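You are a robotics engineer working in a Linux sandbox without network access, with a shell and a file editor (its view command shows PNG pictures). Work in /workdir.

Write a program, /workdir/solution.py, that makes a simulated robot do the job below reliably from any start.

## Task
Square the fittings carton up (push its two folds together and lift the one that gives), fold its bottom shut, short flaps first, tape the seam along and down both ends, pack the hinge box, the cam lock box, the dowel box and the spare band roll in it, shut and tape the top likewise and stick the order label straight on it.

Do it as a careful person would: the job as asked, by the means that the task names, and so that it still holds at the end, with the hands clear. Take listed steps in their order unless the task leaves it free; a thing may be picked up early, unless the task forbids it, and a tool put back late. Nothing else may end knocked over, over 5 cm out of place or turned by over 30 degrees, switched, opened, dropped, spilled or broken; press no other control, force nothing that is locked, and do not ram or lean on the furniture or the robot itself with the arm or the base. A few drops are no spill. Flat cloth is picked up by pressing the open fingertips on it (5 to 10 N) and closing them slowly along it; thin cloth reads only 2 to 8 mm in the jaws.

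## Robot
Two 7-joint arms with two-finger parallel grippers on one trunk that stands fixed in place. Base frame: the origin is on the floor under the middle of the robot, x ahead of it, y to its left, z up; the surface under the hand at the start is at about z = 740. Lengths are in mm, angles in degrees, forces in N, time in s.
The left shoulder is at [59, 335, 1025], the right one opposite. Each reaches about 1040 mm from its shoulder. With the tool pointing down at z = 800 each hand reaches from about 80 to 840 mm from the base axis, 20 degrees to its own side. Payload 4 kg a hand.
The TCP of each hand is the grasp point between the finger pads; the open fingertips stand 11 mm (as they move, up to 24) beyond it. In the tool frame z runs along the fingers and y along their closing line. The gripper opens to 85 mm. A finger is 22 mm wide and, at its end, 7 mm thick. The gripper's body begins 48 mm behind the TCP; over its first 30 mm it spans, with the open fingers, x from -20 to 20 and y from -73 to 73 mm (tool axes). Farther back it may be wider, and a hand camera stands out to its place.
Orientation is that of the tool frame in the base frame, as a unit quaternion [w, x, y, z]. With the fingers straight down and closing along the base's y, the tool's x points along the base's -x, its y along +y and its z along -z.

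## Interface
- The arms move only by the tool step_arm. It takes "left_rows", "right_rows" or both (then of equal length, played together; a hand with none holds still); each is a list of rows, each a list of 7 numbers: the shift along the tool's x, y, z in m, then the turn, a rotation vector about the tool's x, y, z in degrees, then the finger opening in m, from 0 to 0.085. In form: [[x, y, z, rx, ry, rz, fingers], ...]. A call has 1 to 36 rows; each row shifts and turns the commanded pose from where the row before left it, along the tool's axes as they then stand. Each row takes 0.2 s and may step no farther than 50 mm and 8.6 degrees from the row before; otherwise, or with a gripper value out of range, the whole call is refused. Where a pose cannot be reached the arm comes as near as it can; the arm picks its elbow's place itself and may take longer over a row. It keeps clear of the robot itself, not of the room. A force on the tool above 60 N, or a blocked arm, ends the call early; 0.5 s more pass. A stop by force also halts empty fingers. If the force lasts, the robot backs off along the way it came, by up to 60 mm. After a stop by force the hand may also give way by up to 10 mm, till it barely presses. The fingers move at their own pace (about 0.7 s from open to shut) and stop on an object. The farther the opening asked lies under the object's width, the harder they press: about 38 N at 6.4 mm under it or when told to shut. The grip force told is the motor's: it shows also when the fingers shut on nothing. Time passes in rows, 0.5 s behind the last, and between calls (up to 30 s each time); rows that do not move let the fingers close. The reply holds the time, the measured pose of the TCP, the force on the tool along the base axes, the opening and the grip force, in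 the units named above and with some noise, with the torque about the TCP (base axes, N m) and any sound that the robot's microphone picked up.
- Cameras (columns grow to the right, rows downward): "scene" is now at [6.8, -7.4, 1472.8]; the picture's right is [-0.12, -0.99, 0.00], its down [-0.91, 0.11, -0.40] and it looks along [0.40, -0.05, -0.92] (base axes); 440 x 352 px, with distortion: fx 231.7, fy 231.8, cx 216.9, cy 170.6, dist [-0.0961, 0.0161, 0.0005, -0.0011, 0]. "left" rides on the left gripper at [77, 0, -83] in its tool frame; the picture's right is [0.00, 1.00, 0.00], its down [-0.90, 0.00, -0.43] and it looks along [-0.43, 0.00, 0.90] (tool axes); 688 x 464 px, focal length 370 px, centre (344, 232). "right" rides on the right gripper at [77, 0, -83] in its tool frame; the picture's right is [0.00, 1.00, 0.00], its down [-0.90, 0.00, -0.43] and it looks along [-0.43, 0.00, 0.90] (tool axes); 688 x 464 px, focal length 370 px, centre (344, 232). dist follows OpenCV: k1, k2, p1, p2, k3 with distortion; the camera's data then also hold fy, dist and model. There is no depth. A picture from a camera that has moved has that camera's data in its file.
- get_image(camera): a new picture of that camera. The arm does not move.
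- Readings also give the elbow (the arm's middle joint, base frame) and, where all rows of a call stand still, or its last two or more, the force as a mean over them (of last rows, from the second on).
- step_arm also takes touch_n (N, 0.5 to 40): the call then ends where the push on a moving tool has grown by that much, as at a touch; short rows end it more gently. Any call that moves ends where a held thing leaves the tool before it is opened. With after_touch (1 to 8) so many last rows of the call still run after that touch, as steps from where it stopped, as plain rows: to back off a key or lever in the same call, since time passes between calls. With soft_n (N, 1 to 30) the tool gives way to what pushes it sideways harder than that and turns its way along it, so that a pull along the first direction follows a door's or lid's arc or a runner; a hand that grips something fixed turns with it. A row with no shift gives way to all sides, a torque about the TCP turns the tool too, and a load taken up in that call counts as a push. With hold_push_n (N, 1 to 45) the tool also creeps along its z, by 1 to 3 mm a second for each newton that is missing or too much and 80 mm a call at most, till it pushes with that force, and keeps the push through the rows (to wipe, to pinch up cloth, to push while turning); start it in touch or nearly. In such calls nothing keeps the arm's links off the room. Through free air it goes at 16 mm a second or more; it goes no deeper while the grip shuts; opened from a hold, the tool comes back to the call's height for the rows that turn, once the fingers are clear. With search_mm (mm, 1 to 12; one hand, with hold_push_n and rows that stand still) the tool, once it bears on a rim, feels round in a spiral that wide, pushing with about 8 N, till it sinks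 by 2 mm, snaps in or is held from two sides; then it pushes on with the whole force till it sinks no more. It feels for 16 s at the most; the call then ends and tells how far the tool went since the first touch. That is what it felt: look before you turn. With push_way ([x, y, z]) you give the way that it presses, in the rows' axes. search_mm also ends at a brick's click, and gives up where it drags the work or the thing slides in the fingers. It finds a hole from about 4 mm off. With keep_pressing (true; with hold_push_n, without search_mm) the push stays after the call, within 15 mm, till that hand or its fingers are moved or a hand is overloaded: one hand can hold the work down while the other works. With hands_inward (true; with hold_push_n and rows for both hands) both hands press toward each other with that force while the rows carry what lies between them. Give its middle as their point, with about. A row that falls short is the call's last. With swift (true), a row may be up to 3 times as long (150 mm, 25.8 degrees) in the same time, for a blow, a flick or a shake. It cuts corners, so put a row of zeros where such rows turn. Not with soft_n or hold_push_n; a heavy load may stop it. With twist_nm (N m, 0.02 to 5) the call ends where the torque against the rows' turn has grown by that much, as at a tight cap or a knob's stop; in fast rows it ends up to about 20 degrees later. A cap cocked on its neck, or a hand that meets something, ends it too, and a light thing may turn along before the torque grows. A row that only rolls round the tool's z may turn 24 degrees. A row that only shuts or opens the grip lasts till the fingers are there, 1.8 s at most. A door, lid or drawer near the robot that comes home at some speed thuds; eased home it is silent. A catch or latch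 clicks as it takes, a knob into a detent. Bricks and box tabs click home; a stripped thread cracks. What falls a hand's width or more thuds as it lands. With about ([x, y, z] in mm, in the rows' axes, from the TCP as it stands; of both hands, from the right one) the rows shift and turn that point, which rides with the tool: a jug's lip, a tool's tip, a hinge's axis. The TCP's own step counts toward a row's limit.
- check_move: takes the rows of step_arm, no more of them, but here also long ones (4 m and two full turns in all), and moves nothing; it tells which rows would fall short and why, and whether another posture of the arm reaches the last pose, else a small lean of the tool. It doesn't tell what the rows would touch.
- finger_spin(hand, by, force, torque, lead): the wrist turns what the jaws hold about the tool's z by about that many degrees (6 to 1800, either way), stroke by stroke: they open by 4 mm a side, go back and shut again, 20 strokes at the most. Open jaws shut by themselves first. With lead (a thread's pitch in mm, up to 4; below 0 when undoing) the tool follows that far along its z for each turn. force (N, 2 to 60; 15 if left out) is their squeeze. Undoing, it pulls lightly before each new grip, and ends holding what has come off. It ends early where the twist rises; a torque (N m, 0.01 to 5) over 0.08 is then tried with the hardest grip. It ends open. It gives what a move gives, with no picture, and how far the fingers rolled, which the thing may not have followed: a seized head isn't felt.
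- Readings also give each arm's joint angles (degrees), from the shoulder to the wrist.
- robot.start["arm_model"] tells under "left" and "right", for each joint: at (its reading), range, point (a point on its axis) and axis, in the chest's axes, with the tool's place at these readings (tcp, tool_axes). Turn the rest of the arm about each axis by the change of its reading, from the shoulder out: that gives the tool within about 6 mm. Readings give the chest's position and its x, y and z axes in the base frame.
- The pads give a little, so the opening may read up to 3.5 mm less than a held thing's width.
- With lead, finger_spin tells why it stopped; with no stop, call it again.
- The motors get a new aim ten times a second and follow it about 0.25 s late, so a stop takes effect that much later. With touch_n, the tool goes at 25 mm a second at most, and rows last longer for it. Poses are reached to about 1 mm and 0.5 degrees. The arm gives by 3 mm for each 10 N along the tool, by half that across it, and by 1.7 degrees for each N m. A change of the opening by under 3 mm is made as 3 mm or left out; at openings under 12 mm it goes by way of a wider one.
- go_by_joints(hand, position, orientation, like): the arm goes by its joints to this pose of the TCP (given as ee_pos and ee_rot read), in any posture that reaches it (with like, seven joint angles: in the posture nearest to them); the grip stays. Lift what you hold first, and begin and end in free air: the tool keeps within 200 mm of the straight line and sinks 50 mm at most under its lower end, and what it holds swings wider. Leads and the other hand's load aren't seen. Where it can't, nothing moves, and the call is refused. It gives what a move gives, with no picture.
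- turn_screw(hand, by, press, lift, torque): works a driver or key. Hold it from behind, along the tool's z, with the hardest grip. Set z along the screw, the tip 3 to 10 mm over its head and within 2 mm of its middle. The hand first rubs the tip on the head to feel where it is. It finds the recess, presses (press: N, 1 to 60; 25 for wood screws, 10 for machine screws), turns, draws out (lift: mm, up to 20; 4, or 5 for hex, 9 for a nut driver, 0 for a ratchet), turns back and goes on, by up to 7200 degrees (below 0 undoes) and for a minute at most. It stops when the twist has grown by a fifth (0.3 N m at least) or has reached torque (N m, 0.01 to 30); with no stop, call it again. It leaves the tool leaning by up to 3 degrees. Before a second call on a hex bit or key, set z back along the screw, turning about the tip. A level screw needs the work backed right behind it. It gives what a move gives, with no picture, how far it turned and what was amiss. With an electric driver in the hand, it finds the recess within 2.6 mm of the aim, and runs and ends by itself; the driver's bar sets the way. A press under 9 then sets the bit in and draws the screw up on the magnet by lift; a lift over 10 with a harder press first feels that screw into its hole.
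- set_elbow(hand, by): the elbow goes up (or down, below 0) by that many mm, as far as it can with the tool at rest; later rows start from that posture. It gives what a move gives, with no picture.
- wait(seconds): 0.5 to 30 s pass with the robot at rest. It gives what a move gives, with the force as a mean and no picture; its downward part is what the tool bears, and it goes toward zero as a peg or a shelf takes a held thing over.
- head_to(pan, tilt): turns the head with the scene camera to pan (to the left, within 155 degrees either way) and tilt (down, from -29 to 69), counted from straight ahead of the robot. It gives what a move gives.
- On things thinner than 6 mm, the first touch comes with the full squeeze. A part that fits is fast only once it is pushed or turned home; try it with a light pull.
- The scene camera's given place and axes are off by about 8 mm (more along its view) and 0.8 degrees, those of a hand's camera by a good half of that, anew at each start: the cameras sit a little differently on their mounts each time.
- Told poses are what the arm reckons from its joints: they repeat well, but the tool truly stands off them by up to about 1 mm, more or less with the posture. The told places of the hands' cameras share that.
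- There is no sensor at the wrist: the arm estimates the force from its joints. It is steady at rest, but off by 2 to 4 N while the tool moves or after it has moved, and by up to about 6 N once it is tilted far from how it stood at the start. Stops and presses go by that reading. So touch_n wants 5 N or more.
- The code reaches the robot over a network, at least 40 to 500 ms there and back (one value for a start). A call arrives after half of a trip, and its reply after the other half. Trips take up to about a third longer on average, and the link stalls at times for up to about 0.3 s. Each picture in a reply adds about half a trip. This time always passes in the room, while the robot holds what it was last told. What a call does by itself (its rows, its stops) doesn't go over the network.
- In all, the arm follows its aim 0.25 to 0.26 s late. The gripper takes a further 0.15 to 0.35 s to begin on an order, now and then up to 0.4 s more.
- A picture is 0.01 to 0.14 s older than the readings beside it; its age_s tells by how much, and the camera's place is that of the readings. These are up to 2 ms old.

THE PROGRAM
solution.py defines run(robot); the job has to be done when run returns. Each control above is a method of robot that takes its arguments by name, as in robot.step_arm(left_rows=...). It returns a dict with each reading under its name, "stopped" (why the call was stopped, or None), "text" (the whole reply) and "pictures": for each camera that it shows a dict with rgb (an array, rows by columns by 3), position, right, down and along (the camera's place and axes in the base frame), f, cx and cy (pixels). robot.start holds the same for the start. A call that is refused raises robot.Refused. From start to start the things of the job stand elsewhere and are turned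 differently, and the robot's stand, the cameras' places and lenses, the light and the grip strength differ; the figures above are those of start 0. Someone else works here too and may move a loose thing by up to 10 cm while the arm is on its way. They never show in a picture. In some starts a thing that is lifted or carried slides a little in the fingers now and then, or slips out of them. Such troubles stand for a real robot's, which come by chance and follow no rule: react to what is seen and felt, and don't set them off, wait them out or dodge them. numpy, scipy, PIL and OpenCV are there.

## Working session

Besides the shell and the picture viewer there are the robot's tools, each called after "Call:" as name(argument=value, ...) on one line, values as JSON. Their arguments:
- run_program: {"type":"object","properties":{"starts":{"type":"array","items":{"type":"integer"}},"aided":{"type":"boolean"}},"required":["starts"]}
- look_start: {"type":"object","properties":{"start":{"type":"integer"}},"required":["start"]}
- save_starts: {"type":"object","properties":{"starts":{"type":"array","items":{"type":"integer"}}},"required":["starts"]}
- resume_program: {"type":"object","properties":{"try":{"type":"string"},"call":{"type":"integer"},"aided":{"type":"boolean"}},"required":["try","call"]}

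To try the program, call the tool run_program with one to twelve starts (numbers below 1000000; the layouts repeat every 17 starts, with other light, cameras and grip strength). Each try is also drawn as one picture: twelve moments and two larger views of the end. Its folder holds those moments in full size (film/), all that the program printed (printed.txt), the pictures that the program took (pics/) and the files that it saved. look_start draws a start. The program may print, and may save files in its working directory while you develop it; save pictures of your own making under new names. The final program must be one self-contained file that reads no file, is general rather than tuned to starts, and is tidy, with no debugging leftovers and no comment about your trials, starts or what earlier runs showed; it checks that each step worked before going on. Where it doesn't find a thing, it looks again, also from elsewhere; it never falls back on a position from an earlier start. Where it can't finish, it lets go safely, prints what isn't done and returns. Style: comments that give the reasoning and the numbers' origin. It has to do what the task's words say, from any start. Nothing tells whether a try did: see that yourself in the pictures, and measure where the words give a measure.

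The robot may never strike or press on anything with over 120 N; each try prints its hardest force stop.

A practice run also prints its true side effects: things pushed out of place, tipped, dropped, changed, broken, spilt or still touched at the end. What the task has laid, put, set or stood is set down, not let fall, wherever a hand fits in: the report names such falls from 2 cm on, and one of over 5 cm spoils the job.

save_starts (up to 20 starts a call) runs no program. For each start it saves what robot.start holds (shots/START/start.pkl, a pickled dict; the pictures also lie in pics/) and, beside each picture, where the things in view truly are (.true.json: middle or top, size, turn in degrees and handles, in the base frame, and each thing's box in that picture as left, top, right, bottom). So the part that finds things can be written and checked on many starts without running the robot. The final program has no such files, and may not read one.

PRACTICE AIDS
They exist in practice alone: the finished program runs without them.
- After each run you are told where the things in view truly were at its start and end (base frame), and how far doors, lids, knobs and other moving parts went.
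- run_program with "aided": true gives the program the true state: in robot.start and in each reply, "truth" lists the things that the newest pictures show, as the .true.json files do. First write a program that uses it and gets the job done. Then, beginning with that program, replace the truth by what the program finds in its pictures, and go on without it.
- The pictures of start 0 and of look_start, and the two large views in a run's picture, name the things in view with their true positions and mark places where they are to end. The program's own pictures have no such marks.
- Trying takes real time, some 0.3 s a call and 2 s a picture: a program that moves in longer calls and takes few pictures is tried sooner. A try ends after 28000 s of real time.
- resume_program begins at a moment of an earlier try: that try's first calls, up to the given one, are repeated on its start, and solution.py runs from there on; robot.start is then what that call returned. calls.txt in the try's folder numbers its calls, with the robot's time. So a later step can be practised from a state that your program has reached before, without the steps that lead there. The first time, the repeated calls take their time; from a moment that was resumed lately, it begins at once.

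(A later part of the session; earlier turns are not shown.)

```bash
cd /workdir && grep -n "^def \|^class \|    def " src/skills.py src/job.py src/eyes.py
```

```text
src/skills.py:5:def park(body, eyes, *hands):
src/skills.py:11:def views_from(body, eyes, **poses):
src/skills.py:17:def vantages(body, eyes):
src/skills.py:25:def find(body, eyes, *names):
src/skills.py:34:def look_over(body, eyes, name):
src/skills.py:41:def approach(body, eyes, name, hover, *cameras, close=None):
src/skills.py:62:def survey(body, eyes):
src/skills.py:86:def drag_poses(flat, gap):
src/skills.py:92:def drag(body, eyes, goal):
src/skills.py:94:    def hover(flat):
src/skills.py:107:def fold_poses(flat):
src/skills.py:114:def squared(flat):
src/skills.py:119:def square_up(body, eyes):
src/skills.py:121:    def hover(flat):
src/skills.py:126:    def close(flat):
src/skills.py:139:    def poses(angle):
src/skills.py:159:def crease_corners(body, box):
src/skills.py:162:    def on_top(angle, gap):
src/skills.py:182:def wall_pose(hand, place, half, tilt, inner):
src/skills.py:192:class Carry:
src/skills.py:197:    def __init__(self, body, start, end, by_ends, flip, inner=()):
src/skills.py:219:    def poses(self, gap, part=slice(None)):
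src/skills.py:222:    def off(self, place, height, wish):
src/skills.py:231:    def above(self, place):
src/skills.py:234:    def beside(self, index):
src/skills.py:239:def carry(body, eyes, end, by_ends=True, flip=False):
src/skills.py:241:    def hover(place):
src/skills.py:246:    def squeeze(place):
src/skills.py:269:def swing(body, eyes, goal):
src/skills.py:286:def flap_pose(hinge, inward, angle, R, radius, gap=0):
src/skills.py:293:def fold_short_flaps(body, eyes):
src/skills.py:296:    def pose(box, hand, angle, gap=0):
src/skills.py:301:    def hover(box):
src/skills.py:313:def fold_long_flaps(body, eyes):
src/skills.py:316:    def hinge(box, hand):
src/skills.py:319:    def on_edge(box, angle, gap=0):
src/skills.py:325:    def on_face(box, hand, angle, lean, radius, gap=0):
src/skills.py:329:    def holding(box, height=0):
src/skills.py:332:    def hover(box):
src/skills.py:362:def gun_pose(box, u, height, lean):
src/skills.py:374:def beside_pose(box):
src/skills.py:379:class Grasp:
src/skills.py:383:    def __init__(self, quarter=0, pitch=0, back=0):
src/skills.py:388:    def pose(self, gun, height=HANDLE_AXIS, pitch=0, roll=0):
src/skills.py:393:    def carrying_height(self):
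src/skills.py:397:    def laying(self, gun, height=0):
src/skills.py:405:def hold_shut(body, eyes):
src/skills.py:407:    def pose(box, height=0):
src/skills.py:411:    def hover(box):
src/skills.py:423:def take_gun(body, eyes):
src/skills.py:424:    def hover(gun):
src/skills.py:437:def lift_gun(body, eyes, hand, grasp):
src/skills.py:446:def gun_slide(eyes):
src/skills.py:454:def lay_gun(body, eyes, hand, spot):
src/skills.py:480:def tape_seam(body, eyes, box):
src/skills.py:485:    def way(*points):
src/skills.py:489:    def roll(normal, wanted, *points):
src/skills.py:498:    def tape_end(side, u, lean, heights):
src/skills.py:511:    def seen_slide():
src/skills.py:551:def seam_covered(body, eyes):
src/skills.py:553:    def hover(box):
src/skills.py:560:    def depth(points):
src/skills.py:574:def find_fallen_gun(body, eyes):
src/skills.py:590:def table_gap(pose, front):
src/skills.py:597:def pick_gun_up(body, eyes):
src/skills.py:632:def drag_gun(body, eyes):
src/skills.py:637:    def freedom(by):
src/skills.py:641:    def poses(way, lean):
src/skills.py:645:    def merit(option):
src/skills.py:662:def free_gun_spot(body, eyes, hand):
src/skills.py:666:    def reach(gun):
src/skills.py:669:    def merit(gun):
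src/skills.py:680:def hand_gun_over(body, eyes, giver):
src/skills.py:704:def good_size(eyes, name):
src/skills.py:708:def grip_height(size):
src/skills.py:713:def pick_poses(body, eyes, name, obstacles):
src/skills.py:733:def take_good(body, eyes, name):
src/skills.py:734:    def hover(_):
src/skills.py:738:    def close(_):
src/skills.py:756:def carrying_height(eyes):
src/skills.py:761:def footprint(size):
src/skills.py:767:def set_aside(body, eyes, zone):
src/skills.py:779:    def merit(spot):
src/skills.py:805:def pack_pose(box, u, w, lean, height):
src/skills.py:811:def watch_pose(body, box):
src/skills.py:816:def put_good(body, eyes):
src/skills.py:824:    def hover(box):
src/skills.py:829:    def pose(w, lean, height):
src/skills.py:857:def label_pose(label, way, tilt, opening=0, back=0):
src/skills.py:864:def take_label(body, eyes):
src/skills.py:870:    def best_grip(label):
src/skills.py:871:        def merit(grip):
src/skills.py:877:    def hover(label):
src/skills.py:883:    def close(label):
src/skills.py:900:def label_place(box):
src/skills.py:906:def label_spot(body, box, way):
src/skills.py:908:    def merit(goal):
src/skills.py:914:def dab_poses(body, label, points):
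src/skills.py:922:def stick_label(body, eyes, way):
src/skills.py:924:    def held(box, height):
src/skills.py:927:    def hover(box):
src/skills.py:952:def find_label(body, eyes):
src/skills.py:954:    def hover(box):
src/skills.py:963:def press_label(body, label):
src/job.py:8:def clearance(discs, points):
src/job.py:13:def discs(places, radius):
src/job.py:17:def work_spots(body, eyes, gun_home):
src/job.py:24:    def space(x, y, front, back):
src/job.py:31:    def taping(x, y, yaw):
src/job.py:38:    def strain(x, y, yaw):
src/job.py:42:    def turning(x, y):
src/job.py:59:def swept(start, goal):
src/job.py:68:def flip_zone(box):
src/job.py:73:def squaring_zone(flat, goal, across):
src/job.py:82:def squaring_place(body, eyes, across):
src/job.py:88:    def gaps(outline):
src/job.py:91:    def merit(goal):
src/job.py:100:    def on_the_way(goal):
src/job.py:118:class Job:
src/job.py:121:    def __init__(self, robot):
src/job.py:135:    def enter(self, stage, place=None):
src/job.py:142:    def loose_goods(self):
src/job.py:145:    def work_zone(self):
src/job.py:148:    def clear(self, zone):
src/job.py:159:    def square(self):
src/job.py:176:    def flip(self):
src/job.py:186:    def short_flaps(self):
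src/job.py:191:    def long_flaps(self):
src/job.py:196:    def tape(self, again=False):
src/job.py:210:    def check_tape(self):
src/job.py:221:    def turn_over(self):
src/job.py:226:    def make_way(self, gap):
src/job.py:231:        def merit(shift):
src/job.py:240:    def make_room(self, name):
src/job.py:244:        def gap(obstacles):
src/job.py:257:    def put_gun_down(self):
src/job.py:271:    def gun_is_home(self):
src/job.py:274:    def fetch_gun(self):
src/job.py:287:    def locate(self, *names):
src/job.py:300:    def over_carton(self, point, margin):
src/job.py:304:    def pack_loose_goods(self):
src/job.py:317:    def pack(self):
src/job.py:325:    def label(self):
src/job.py:340:    def let_go(self):
src/job.py:359:    def take_stock(self):
src/job.py:382:    def run(self):
src/job.py:408:def run(robot):
src/eyes.py:5:def block(u, w, z):
src/eyes.py:10:def prism(outline, z):
src/eyes.py:14:def drum(u, w, radius, z):
src/eyes.py:18:def dots(solid):
src/eyes.py:38:class Model:
src/eyes.py:43:    def __init__(self, colour, solids, height=TABLE, period=180, values=(), spread=(), others=(), extras=()):
src/eyes.py:48:    def at(self, place, values=None):
src/eyes.py:51:    def hides(self, view, place, values):
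src/eyes.py:55:    def way_round(self, views, hidden, place):
src/eyes.py:60:class View:
src/eyes.py:63:    def __init__(self, name, picture, error):
src/eyes.py:73:    def local(self, points):
src/eyes.py:76:    def project(self, points):
src/eyes.py:85:    def read(self, image, pixels, outside=0):
src/eyes.py:92:    def draw(self, solids, grow=0):
src/eyes.py:99:    def mask(self, colour):
src/eyes.py:106:    def depth(self, points):
src/eyes.py:111:    def edges(self, solids, colour, reach, hidden):
src/eyes.py:153:def search(model, views, hidden, spots):
src/eyes.py:180:def overlap(model, place, views, hidden):
src/eyes.py:185:    def area(place):
src/eyes.py:196:def fit(model, place, views, hidden, errors=(), reaches=(14, 8, 4, 3), loose=(100, 100, 40), slack=1):
src/eyes.py:207:def fit_from(first, model, place, views, hidden, errors, reaches, loose, slack):
src/eyes.py:215:    def stance(x):
src/eyes.py:218:    def solids(x):
src/eyes.py:223:    def misses(x, finds):
src/eyes.py:242:def hand_parts(opening):
src/eyes.py:253:def hand_gap(pose, points):
src/eyes.py:260:def robot_solids(body):
src/eyes.py:288:def sheet(u, w, z):
src/eyes.py:293:def wheel(radius, width):
src/eyes.py:297:def good_models(colour, size):
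src/eyes.py:309:class HalfShut(Model):
src/eyes.py:313:    def way_round(self, views, hidden, place):
src/eyes.py:324:def carton_model(height, short=0, long=0, other_end_open=True):
src/eyes.py:327:    def solids(shear, *angles):
src/eyes.py:365:class FallenGun(Model):
src/eyes.py:368:    def __init__(self, *stance):
src/eyes.py:373:    def on_table(cls, pitch, roll, feet=(ROLL, HANDLE, NOSE)):
src/eyes.py:377:    def turn(parts, height, pitch, roll):
src/eyes.py:380:    def hides(self, view, place, values):
src/eyes.py:396:def eye_pose(eye, target, side):
src/eyes.py:404:class Eyes:
src/eyes.py:407:    def __init__(self, body):
src/eyes.py:417:    def note(self, name, place, model=None, values=None):
src/eyes.py:421:    def solids(self, name):
src/eyes.py:425:    def points(self, *names):
src/eyes.py:429:    def others(self, *names):
src/eyes.py:432:    def off_others(self, points, name):
src/eyes.py:438:    def to_leaflet(self, points):
src/eyes.py:445:    def room(self, points):
src/eyes.py:450:    def leaflet_solid(self):
src/eyes.py:454:    def spots(self, step, margin):
src/eyes.py:459:    def view(self, camera, picture=None):
src/eyes.py:477:    def find_table(self, view):
src/eyes.py:481:        def laid_flat(slope=0):
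src/eyes.py:485:        def rise(image, axis, before, after):
src/eyes.py:510:    def covers(self, name, view):
src/eyes.py:521:    def match(self, name, model, views, hidden, place):
src/eyes.py:539:    def see(self, name, views):
src/eyes.py:556:        def merit(found):
src/eyes.py:570:    def reddest(self, views):
src/eyes.py:577:    def see_fallen_gun(self, views, near, enough=SEEN):
src/eyes.py:593:    def look(self, name, *cameras):
src/eyes.py:596:    def unmoved(self, name, *cameras):
src/eyes.py:603:    def slide(self, hand, colour, solids, spread, camera):
src/eyes.py:608:        def slid(dx, dz, turn, dy):
src/eyes.py:615:    def calibrate(self, views):
```

```bash
cd /workdir && sed -n 352,702p src/skills.py
```

```text
# ---------------------------------------------------------------- taping

ROLLER = vec(180, 32, 8)    # in the tool's axes, with the gun gripped just behind its roll
DOWN = -47      # of the roller under the top: half way down the ends
FAR_LEAN = 6    # of the gun on the far end; the push then points at the grip
LEAN = 80       # on the near end; the blade cuts at 39


def gun_pose(box, u, height, lean):
    """The pose that has the roller u along the seam and height over the top, with the gun nose down
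    and its handle leaning toward the near end."""
    R = frame(box.w, leaning(box.u, lean))
    return box.at(u, 0, HALF_HEIGHT + height) - R @ ROLLER, R


# The roller's way in short: (u, height, lean).
TAPE_WAY = ((160, 40, 0), (145, DOWN, 0), (118, 8, 0), (40, 8, 0), (-40, 8, 25), (-105, 8, 55), (-117, -9, LEAN),
            (-117, DOWN, LEAN), (-145, DOWN, 30), (-150, 60, 20))


def beside_pose(box):
    """The left fingertips on the left flap, leaning away from the gun's path."""
    return by_tip(box.at(0, 53, HALF_HEIGHT - 2), frame(leaning(-box.w, 45), -box.w), 60)


class Grasp:
    """How a hand holds the gun: that many quarter turns round the handle from the roll's side,
    pitched toward the nose, and set back from the roll."""

    def __init__(self, quarter=0, pitch=0, back=0):
        self.quarter, self.pitch, self.back = quarter, pitch, back
        self.axes = turned(X, 90 * quarter) @ turned(Y, pitch) @ frame(-Z, X)
        self.point = -back * X - 7.5 * self.axes[:, 2]      # the fingertips then just pass the handle

    def pose(self, gun, height=HANDLE_AXIS, pitch=0, roll=0):
        """The hand's pose for the gun at this place and in this stance."""
        R = turned(Z, gun.yaw) @ turned(Y, pitch) @ turned(X, roll)
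        return gun.at(z=height) + R @ self.point, R @ self.axes

    def carrying_height(self):
        """Over the open flaps; held far back, the gun may hang its nose."""
        return 300 + 2 * self.back

    def laying(self, gun, height=0):
        """Held by the side, it is let go 40 degrees short of flat, where the hand is still clear of the table."""
        return shifted(self.pose(gun, *FallenGun.on_table(0, (0, -40, 0, 40)[self.quarter]).values), height * Z)


USUAL = Grasp()


def hold_shut(body, eyes):
    """The left fingertips, one on each long flap, hold the near end down."""
    def pose(box, height=0):
        box = box.facing(0)
        return by_tip(box.at(-75, 0, HALF_HEIGHT - 9 + height), frame(leaning(box.u, 12), -box.u), 56)

    def hover(box):
        eye = box.at(z=330) - 260 * box.facing(0).w
        return {LEFT: [body.arm[LEFT].within_reach(pose(box, 130)), pose(box)],
                RIGHT: body.arm[RIGHT].within_reach(eye_pose(eye, box.middle, -box.facing(0).w))}

    box = approach(body, eyes, CARTON, hover, *HANDS, SCENE)
    body.move(left=pose(box, 70))
    body.move(left=pose(box), mm=8, rest=2)
    expect(4 < body.lag(LEFT)[2] < 14, 'the long flaps do not lie shut')
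    return box.facing(0)


def take_gun(body, eyes):
    def hover(gun):
        return {RIGHT: [body.arm[RIGHT].within_reach((*USUAL.laying(gun, 240), 50)), USUAL.laying(gun)]}

    gun = approach(body, eyes, GUN, hover, RIGHT, close=lambda gun: {RIGHT: USUAL.laying(gun, 70)})
    body.feel(right=USUAL.laying(gun))
    body.grip(RIGHT, 0)
    expect(19 < body.opening(RIGHT) < 25, 'the handle of the tape gun is not in the fingers')
    eyes.level = np.zeros(3)
    if (slide := gun_slide(eyes)) is not None:
        eyes.level = slide      # it has not slid yet, so this much is the camera's error
    lift_gun(body, eyes, RIGHT, USUAL)


def lift_gun(body, eyes, hand, grasp):
    body.hold(hand, GUN)
    body.grasp, pose = grasp, body.aim[hand]
    del eyes.place[GUN]
    body.move(mm=10, rest=0, **{hand: shifted(pose, 30 * Z)})
    body.move(mm=30, rest=0,
              **{hand: [shifted(pose, 80 * Z), body.arm[hand].within_reach(shifted(pose, grasp.carrying_height() * Z))]})


def gun_slide(eyes):
    """How the gun lies in the right hand now, by its roll: its weight turns it a little between the pads.

    None if the roll is nowhere near where it should be."""
    slide = eyes.slide(RIGHT, GUN_MODEL.colour, [(ROLL - HANDLE_AXIS * Z - USUAL.point) @ USUAL.axes], (6, .1, 8, 2), RIGHT)
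    return None if slide is None else slide - eyes.level


def lay_gun(body, eyes, hand, spot):
    """Where it can't be seen how the gun hangs, the hand feels its way down. Returns whether it surely lies at spot."""
    arm, grasp = body.arm[hand], body.grasp
    body.fly(**{hand: [arm.within_reach(grasp.laying(spot, grasp.carrying_height())), grasp.laying(spot)]})
    seen = gun_slide(eyes) if grasp is USUAL else None
    slide = np.zeros(3) if seen is None else seen
    if seen is not None:
        body.move(mm=25, rest=0, **{hand: despite(slide, grasp.laying(spot, 70))})
    # A gun that comes down on its nose stops the hand, or pries the jaws open.
    askew = body.move(mm=5, touch=14, **{hand: despite(slide, grasp.laying(spot, 20))}) or body.opening(hand) > 48
    height, nose = body.aim[hand][0][2] - grasp.laying(spot)[0][2], ROLLER[0] + grasp.back
    if askew and seen is None and 45 < height < nose + 30 and body.opening(hand) < 48:
        # Let go that high, it would topple. So its nose is set where it belongs, and the hand comes down on an arc round it.
        arc = [arm.within_reach(shifted(grasp.laying(spot, h), (nose - math.sqrt(max(0, nose ** 2 - h ** 2))) * spot.u))
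               for h in np.linspace(height, 12, 7)]
        body.move(mm=20, **{hand: [shifted(body.aim[hand][:2], 25 * Z), shifted(arc[0], 25 * Z)]})
        body.move(mm=5, touch=18, **{hand: arc})
    if not askew:
        body.move(mm=5, rest=2, **{hand: despite(slide, grasp.laying(spot))})
    del body.carrying[hand]
    body.grip(hand, 85 if askew else 50)
    off = shifted(body.aim[hand], -60 * body.aim[hand][1][:, 2])
    body.move(**{hand: [off, arm.within_reach(shifted(off, 180 * Z))]})
    return not askew and (seen is not None or grasp is not USUAL)


def tape_seam(body, eyes, box):
    """Up the far end, along the seam and down the near end, where a tilt brings the blade down.

    The tape takes from about 5 N on, and 1 N m pries a weak grip open: the gun leans so that the lever stays short.
    For the same reason the roller is lifted round the corners. Returns whether it all sounded right."""
    def way(*points):
        poses = [despite(slide, gun_pose(box, *point)) for point in points]
        return [shifted(pose, -pose[1] @ bent) for pose in poses]

    def roll(normal, wanted, *points):
        """Rolls through the points, and takes what the hand then is held off too little or too much, in mm,
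        for the gun having given in the jaws. Returns that."""
        body.move(right=way(*points), mm=4, deg=2.5, rest=2)
        expect(body.opening(RIGHT) < 27, 'the tape gun has caught on something')
        miss = np.clip(wanted - (body.lag(RIGHT) - free) @ normal, -3, 3)
        bent[:] += miss * normal @ body.aim[RIGHT][1]
        return miss

    def tape_end(side, u, lean, heights):
        """Presses on an end and rolls over it, again and harder until the tape is heard to unwind, once in 20 mm."""
        normal, (first, *others) = side * box.u, [(side * u, height, lean) for height in heights]
        for harder in range(3):
            body.heard = ''
            for _ in range(4):
                if roll(normal, 4 + harder, first) < 1:
                    break
            body.move(right=way(*others), mm=4, rest=2)
            if body.heard.count('rip') - body.heard.count('snap') >= 3:
                return True
        return False

    def seen_slide():
        seen = gun_slide(eyes)
        expect(seen is not None and abs(seen[0]) < 15 and abs(seen[2]) < 13, 'the tape gun has slid in the fingers')
        return seen

    slide, bent = np.zeros(3), np.zeros(3)
    body.fly(right=way(*TAPE_WAY))
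    slide = seen_slide()
    body.feel(right=way((150, 40, 0), (145, -30, 0)))
    slide = seen_slide()
    body.move(right=way((145, -30, 0)), mm=5, rest=2)
    free = body.lag(RIGHT)
    ends = tape_end(1, 117, FAR_LEAN, (-30, DOWN, -5))
    roll(Z, 5, (119, 8, 0), (117, 16, 0), (105, 15, 0), (98, 8, 0))
    roll(Z, 5, (40, 8, 0))
    # The tape now holds the flaps: the left hand makes way and pins the carton from the side.
    aside = beside_pose(box)
    body.shift(left=50 * Z)
    body.shift(left=100 * box.w)
    body.fly(left=shifted(aside, 45 * Z + 15 * box.w))
    body.move(left=shifted(aside, 20 * Z))
    body.move(left=aside, mm=6)
    roll(Z, 5, (0, 8, 10), (-40, 8, 27))
    body.move(right=way((-80, 8, 44), (-106, 7, 52)), mm=4, deg=2.5, rest=1)
    bent[:] = 0
    body.move(right=way((-112, 18, 60), (-128, 13, 70), (-133, 0, 78), (-131, -11, LEAN)), mm=8, deg=4, rest=0)
    ends &= tape_end(-1, 121, LEAN, (-11, -28, DOWN))
    body.move(right=way((-123, DOWN, 55)), mm=8, deg=4, rest=0)
    for u, lean in ((-123, 40), (-124, 35), (-124, 30), (-122, 26)):
        body.heard = ''
        body.move(right=way((u, DOWN, lean)), mm=4, deg=2, rest=2)
        if cut := body.heard.rstrip().endswith('snap'):
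            break
    body.move(right=way((-145, DOWN, 30)), mm=6)
    body.move(right=way((-150, 60, 20)))
    body.shift(left=40 * Z, mm=15)
    body.move(left=body.arm[LEFT].within_reach(shifted(aside, 110 * Z + 50 * box.w)))
    return ends and cut


def seam_covered(body, eyes):
    """Whether no bare card, which is paler than tape, shows along the seam and down the near end."""
    def hover(box):
        box = box.facing(0)
        return {LEFT: body.arm[LEFT].within_reach(eye_pose(box.at(-210, 20, 270), box.at(-90, 0, 40), box.w))}

    box = approach(body, eyes, CARTON, hover, LEFT, SCENE).facing(0)
    view = eyes.view(LEFT)

    def depth(points):
        return view.depth(box.put(np.array(points)))

    card = np.median(depth([[(u, w, HALF_HEIGHT) for w in (-60, -45, 45, 60)] for u in range(-100, 101, 10)]))
    top = depth([[(u, w, HALF_HEIGHT) for w in (-12, -8, 8, 12)] for u in range(-105, 106, 5)])
    end = depth([[(-HALF_LENGTH, w, HALF_HEIGHT - down) for w in (-12, -6, 6, 12)] for down in range(6, 39, 4)])
    return np.mean(top < 1.35 * card) < .05 and np.mean(end < 1.35 * card) < .2


# ---------------------------------------------------------------- a gun that has fallen

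SET_BACK = 30       # of the grip on it: clear of the plate, and with room for the other hand


def find_fallen_gun(body, eyes):
    """Two views from over it and apart tell how it lies. As it surely is there, a poorer fit will do with each try."""
    eyes.place.pop(GUN, None)
    for k, views in enumerate(vantages(body, eyes)):
        point = eyes.reddest(views)
        if point is not None:
            hand = LEFT if point[1] > 30 else RIGHT
            park(body, eyes, *set(HANDS) - {hand})
            for side in (-1, 1):
                eye = point + 110 * side * heading(90 + 35 * k) + (-40, 0, 370)
                views += views_from(body, eyes, **{hand: eye_pose(eye, point - 30 * X, X)})
            if eyes.see_fallen_gun(views[-3:], point, SEEN - .05 * k):
                return
    raise Trouble('the tape gun is not in sight')


def table_gap(pose, front):
    """How far the hand stays over the table, or off its front edge."""
    corners = pose[0] + hand_parts(pose[2]).reshape(-1, 3) @ pose[1].T
    edge = np.linspace((front, pose[0][1] - 120, TABLE), (front, pose[0][1] + 120, TABLE), 31)
    return min(np.maximum(corners[:, 2] - TABLE, front - corners[:, 0]).min(), hand_gap(pose, edge))


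def pick_gun_up(body, eyes):
    """Takes the handle by whichever two faces and with whichever hand will do best. Returns whether it holds it."""
    gun, (height, pitch, roll) = eyes.place[GUN], eyes.model[GUN].values
    obstacles = np.vstack([eyes.others(GUN)[::2], dots(eyes.leaflet_solid())])
    own = np.vstack([dots(gun.put(s)) for s in FallenGun.turn([ROLL, PLATE, NOSE], height, pitch, roll)])
    options = []
    # The jaws right a handle that they meet askew.
    for quarter, lean, askew in product(range(4), range(-40, 41, 10), range(-30, 31, 15)):
        grasp = Grasp(quarter, lean, SET_BACK)
        grip = (*grasp.pose(gun, height, pitch, roll + askew), 46 + 10 * (quarter % 2))
        if grip[1][2, 2] < -cos(50) and (quarter != 2 or abs(lean) <= 20):
            back = shifted(grip, -50 * grip[1][:, 2])
            gap = min(table_gap(grip, eyes.front), hand_gap(grip, own),
                      *[hand_gap(pose, obstacles) for pose in (grip, back, shifted(back, 70 * Z))])
            cost = abs(askew) / 3 + abs(lean) / 5 + (0, 10, 20, 10)[quarter] + 30 * (1 + grip[1][2, 2])
            for hand in HANDS:
                ease = min(4 * gap, body.arm[hand].room(grip, back))
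                options.append((3 * min(ease, 16) - cost - 10 * (hand == LEFT), ease, hand, grasp, grip, back))
    _, ease, hand, grasp, grip, back = max(options, key=lambda option: option[0])
    if ease < -8:
        return False
    park(body, eyes, *set(HANDS) - {hand})
    above = body.arm[hand].within_reach(shifted(back, 200 * Z))
    body.fly(**{hand: [above, back, grip]})
    if not body.move(mm=5, touch=12, **{hand: [body.arm[hand].within_reach(shifted(back, 70 * Z)), back, grip]}):
        body.grip(hand, 0)
        # The handle is 21 by 27 thick, and 41 together with the plate.
        if any(abs(body.opening(hand) - width) < 4 for width in ((22,), (28, 41))[grasp.quarter % 2]):
            lift_gun(body, eyes, hand, grasp)
            return True
        body.grip(hand, grip[2])
    body.move(mm=20, **{hand: [shifted(back, max(0, body.aim[hand][0][2] - back[0][2]) * Z), above]})
    return False


def drag_gun(body, eyes):
    """Shut fingertips press on its roll and drag it off what is in the way."""
    roll, gun = eyes.solids(GUN)[0], np.vstack(eyes.solids(GUN))[::3]
    top, obstacles = vec(*roll.mean(0)[:2], roll[:, 2].max()), np.vstack([eyes.others(GUN)[::2], dots(eyes.leaflet_solid())])

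    def freedom(by):
        gaps = [eyes.off_others(gun + f * by, GUN) for f in (.3, .6, 1)]
        return sum(min(gap, 60, 5 * gap) for gap in gaps) + 3 * min(eyes.room(top + by) - 110, 0) - norm(by) / 10

    def poses(way, lean):
        R = frame(leaning(heading(way), lean), heading(way))
        return [by_tip(top + shift, R) for shift in (140 * Z, 20 * Z, -15 * Z, by - 15 * Z, by + 140 * Z)]

    def merit(option):
        way = poses(*option[1:])
        return min(body.arm[option[0]].room(*way), 20) + 3 * min(10, *[hand_gap(p, obstacles) for p in way]) - option[2] / 10

    by = max((far * heading(way) for far in (60, 110, 160) for way in range(0, 360, 20)), key=freedom)
    hand, *option = max(product(HANDS, range(-90, 91, 30), (15, 30, 45)), key=merit)
    high, near, down, end, _ = poses(*option)
    park(body, eyes, *set(HANDS) - {hand})
    body.fly(**{hand: [body.arm[hand].within_reach(shifted(high, 100 * Z)), down, end]})
    body.feel(**{hand: [high, near]})
    if body.move(mm=5, touch=7, **{hand: shifted(down, (TABLE + 55 - top[2]) * Z)}):
        body.shift(mm=4, rest=0, **{hand: -6 * Z})
        body.shift(mm=6, **{hand: by})
    body.shift(**{hand: 60 * Z})
    body.move(**{hand: body.arm[hand].within_reach(shifted(body.aim[hand], 200 * Z))})


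def free_gun_spot(body, eyes, hand):
    """A place right of the carton where this hand can lay the gun down and the right one can take it."""
    others = np.vstack([eyes.others()[::2], dots(eyes.leaflet_solid())])

    def reach(gun):
        return min(body.arm[hand].room(body.grasp.laying(gun, 110)), body.arm[RIGHT].room(USUAL.laying(gun, 70)), 15)

    def merit(gun):
        outline = gun.put(np.vstack([ROLL[:24:2], np.linspace((-115, 0, 0), (190, -30, 0), 12)]))
        gap = min(cdist(outline[:, :2], others[:, :2]).min() - 10, eyes.room(outline[:12]).min() - 30,
                  *[hand_gap((*body.grasp.laying(gun, up), 50), others) for up in (0, 80)])
        return 2 * min(gap, 25) + min(gap, 60) / 3 + reach(gun) - abs(gun.yaw) / 10 - abs(gun.middle[0] - eyes.front - 150) / 10

    spots = [Place(*spot, TABLE, yaw) for spot in eyes.spots(35, 20) for yaw in (-60, -30, 0, 30)
             if spot[1] < eyes.place[CARTON].middle[1] - 100]
    return max(sorted(spots, key=lambda gun: min(reach(gun), 0), reverse=True)[:400], key=merit)


def hand_gun_over(body, eyes, giver):
    """A hand that holds the gun by the plate's side lets it hang nose down, right of the carton, for the other hand."""
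    taker, grasp = (set(HANDS) - {giver}).pop(), Grasp(0, -body.grasp.pitch)
    hanging = Place(550, eyes.place[CARTON].middle[1] - 220, TABLE, 90 * SIDE[taker]), 370, 90, 0
    taken = (*grasp.pose(*hanging), 50)
    body.fly(**{giver: body.grasp.pose(*hanging)})
    body.fly(**{taker: [shifted(taken, -110 * taken[1][:, 2]), taken]})
    body.feel(**{taker: taken})
    body.grip(taker, 0)
    expect(19 < body.opening(taker) < 25, f'the {taker} hand has missed the handle')
    body.hold(taker, body.carrying.pop(giver))
    body.grasp = grasp
    body.grip(giver, 50)
    body.shift(mm=15, **{giver: 110 * taken[1][:, 2]})
    park(body, eyes, giver)
    return taker


# ---------------------------------------------------------------- the goods

# Where each goes: along the carton, and in the first or second row.
SLOTS = dict(zip(GOODS, ((-47, 0), (55, 0), (-50, 1), (50, 1))))
```

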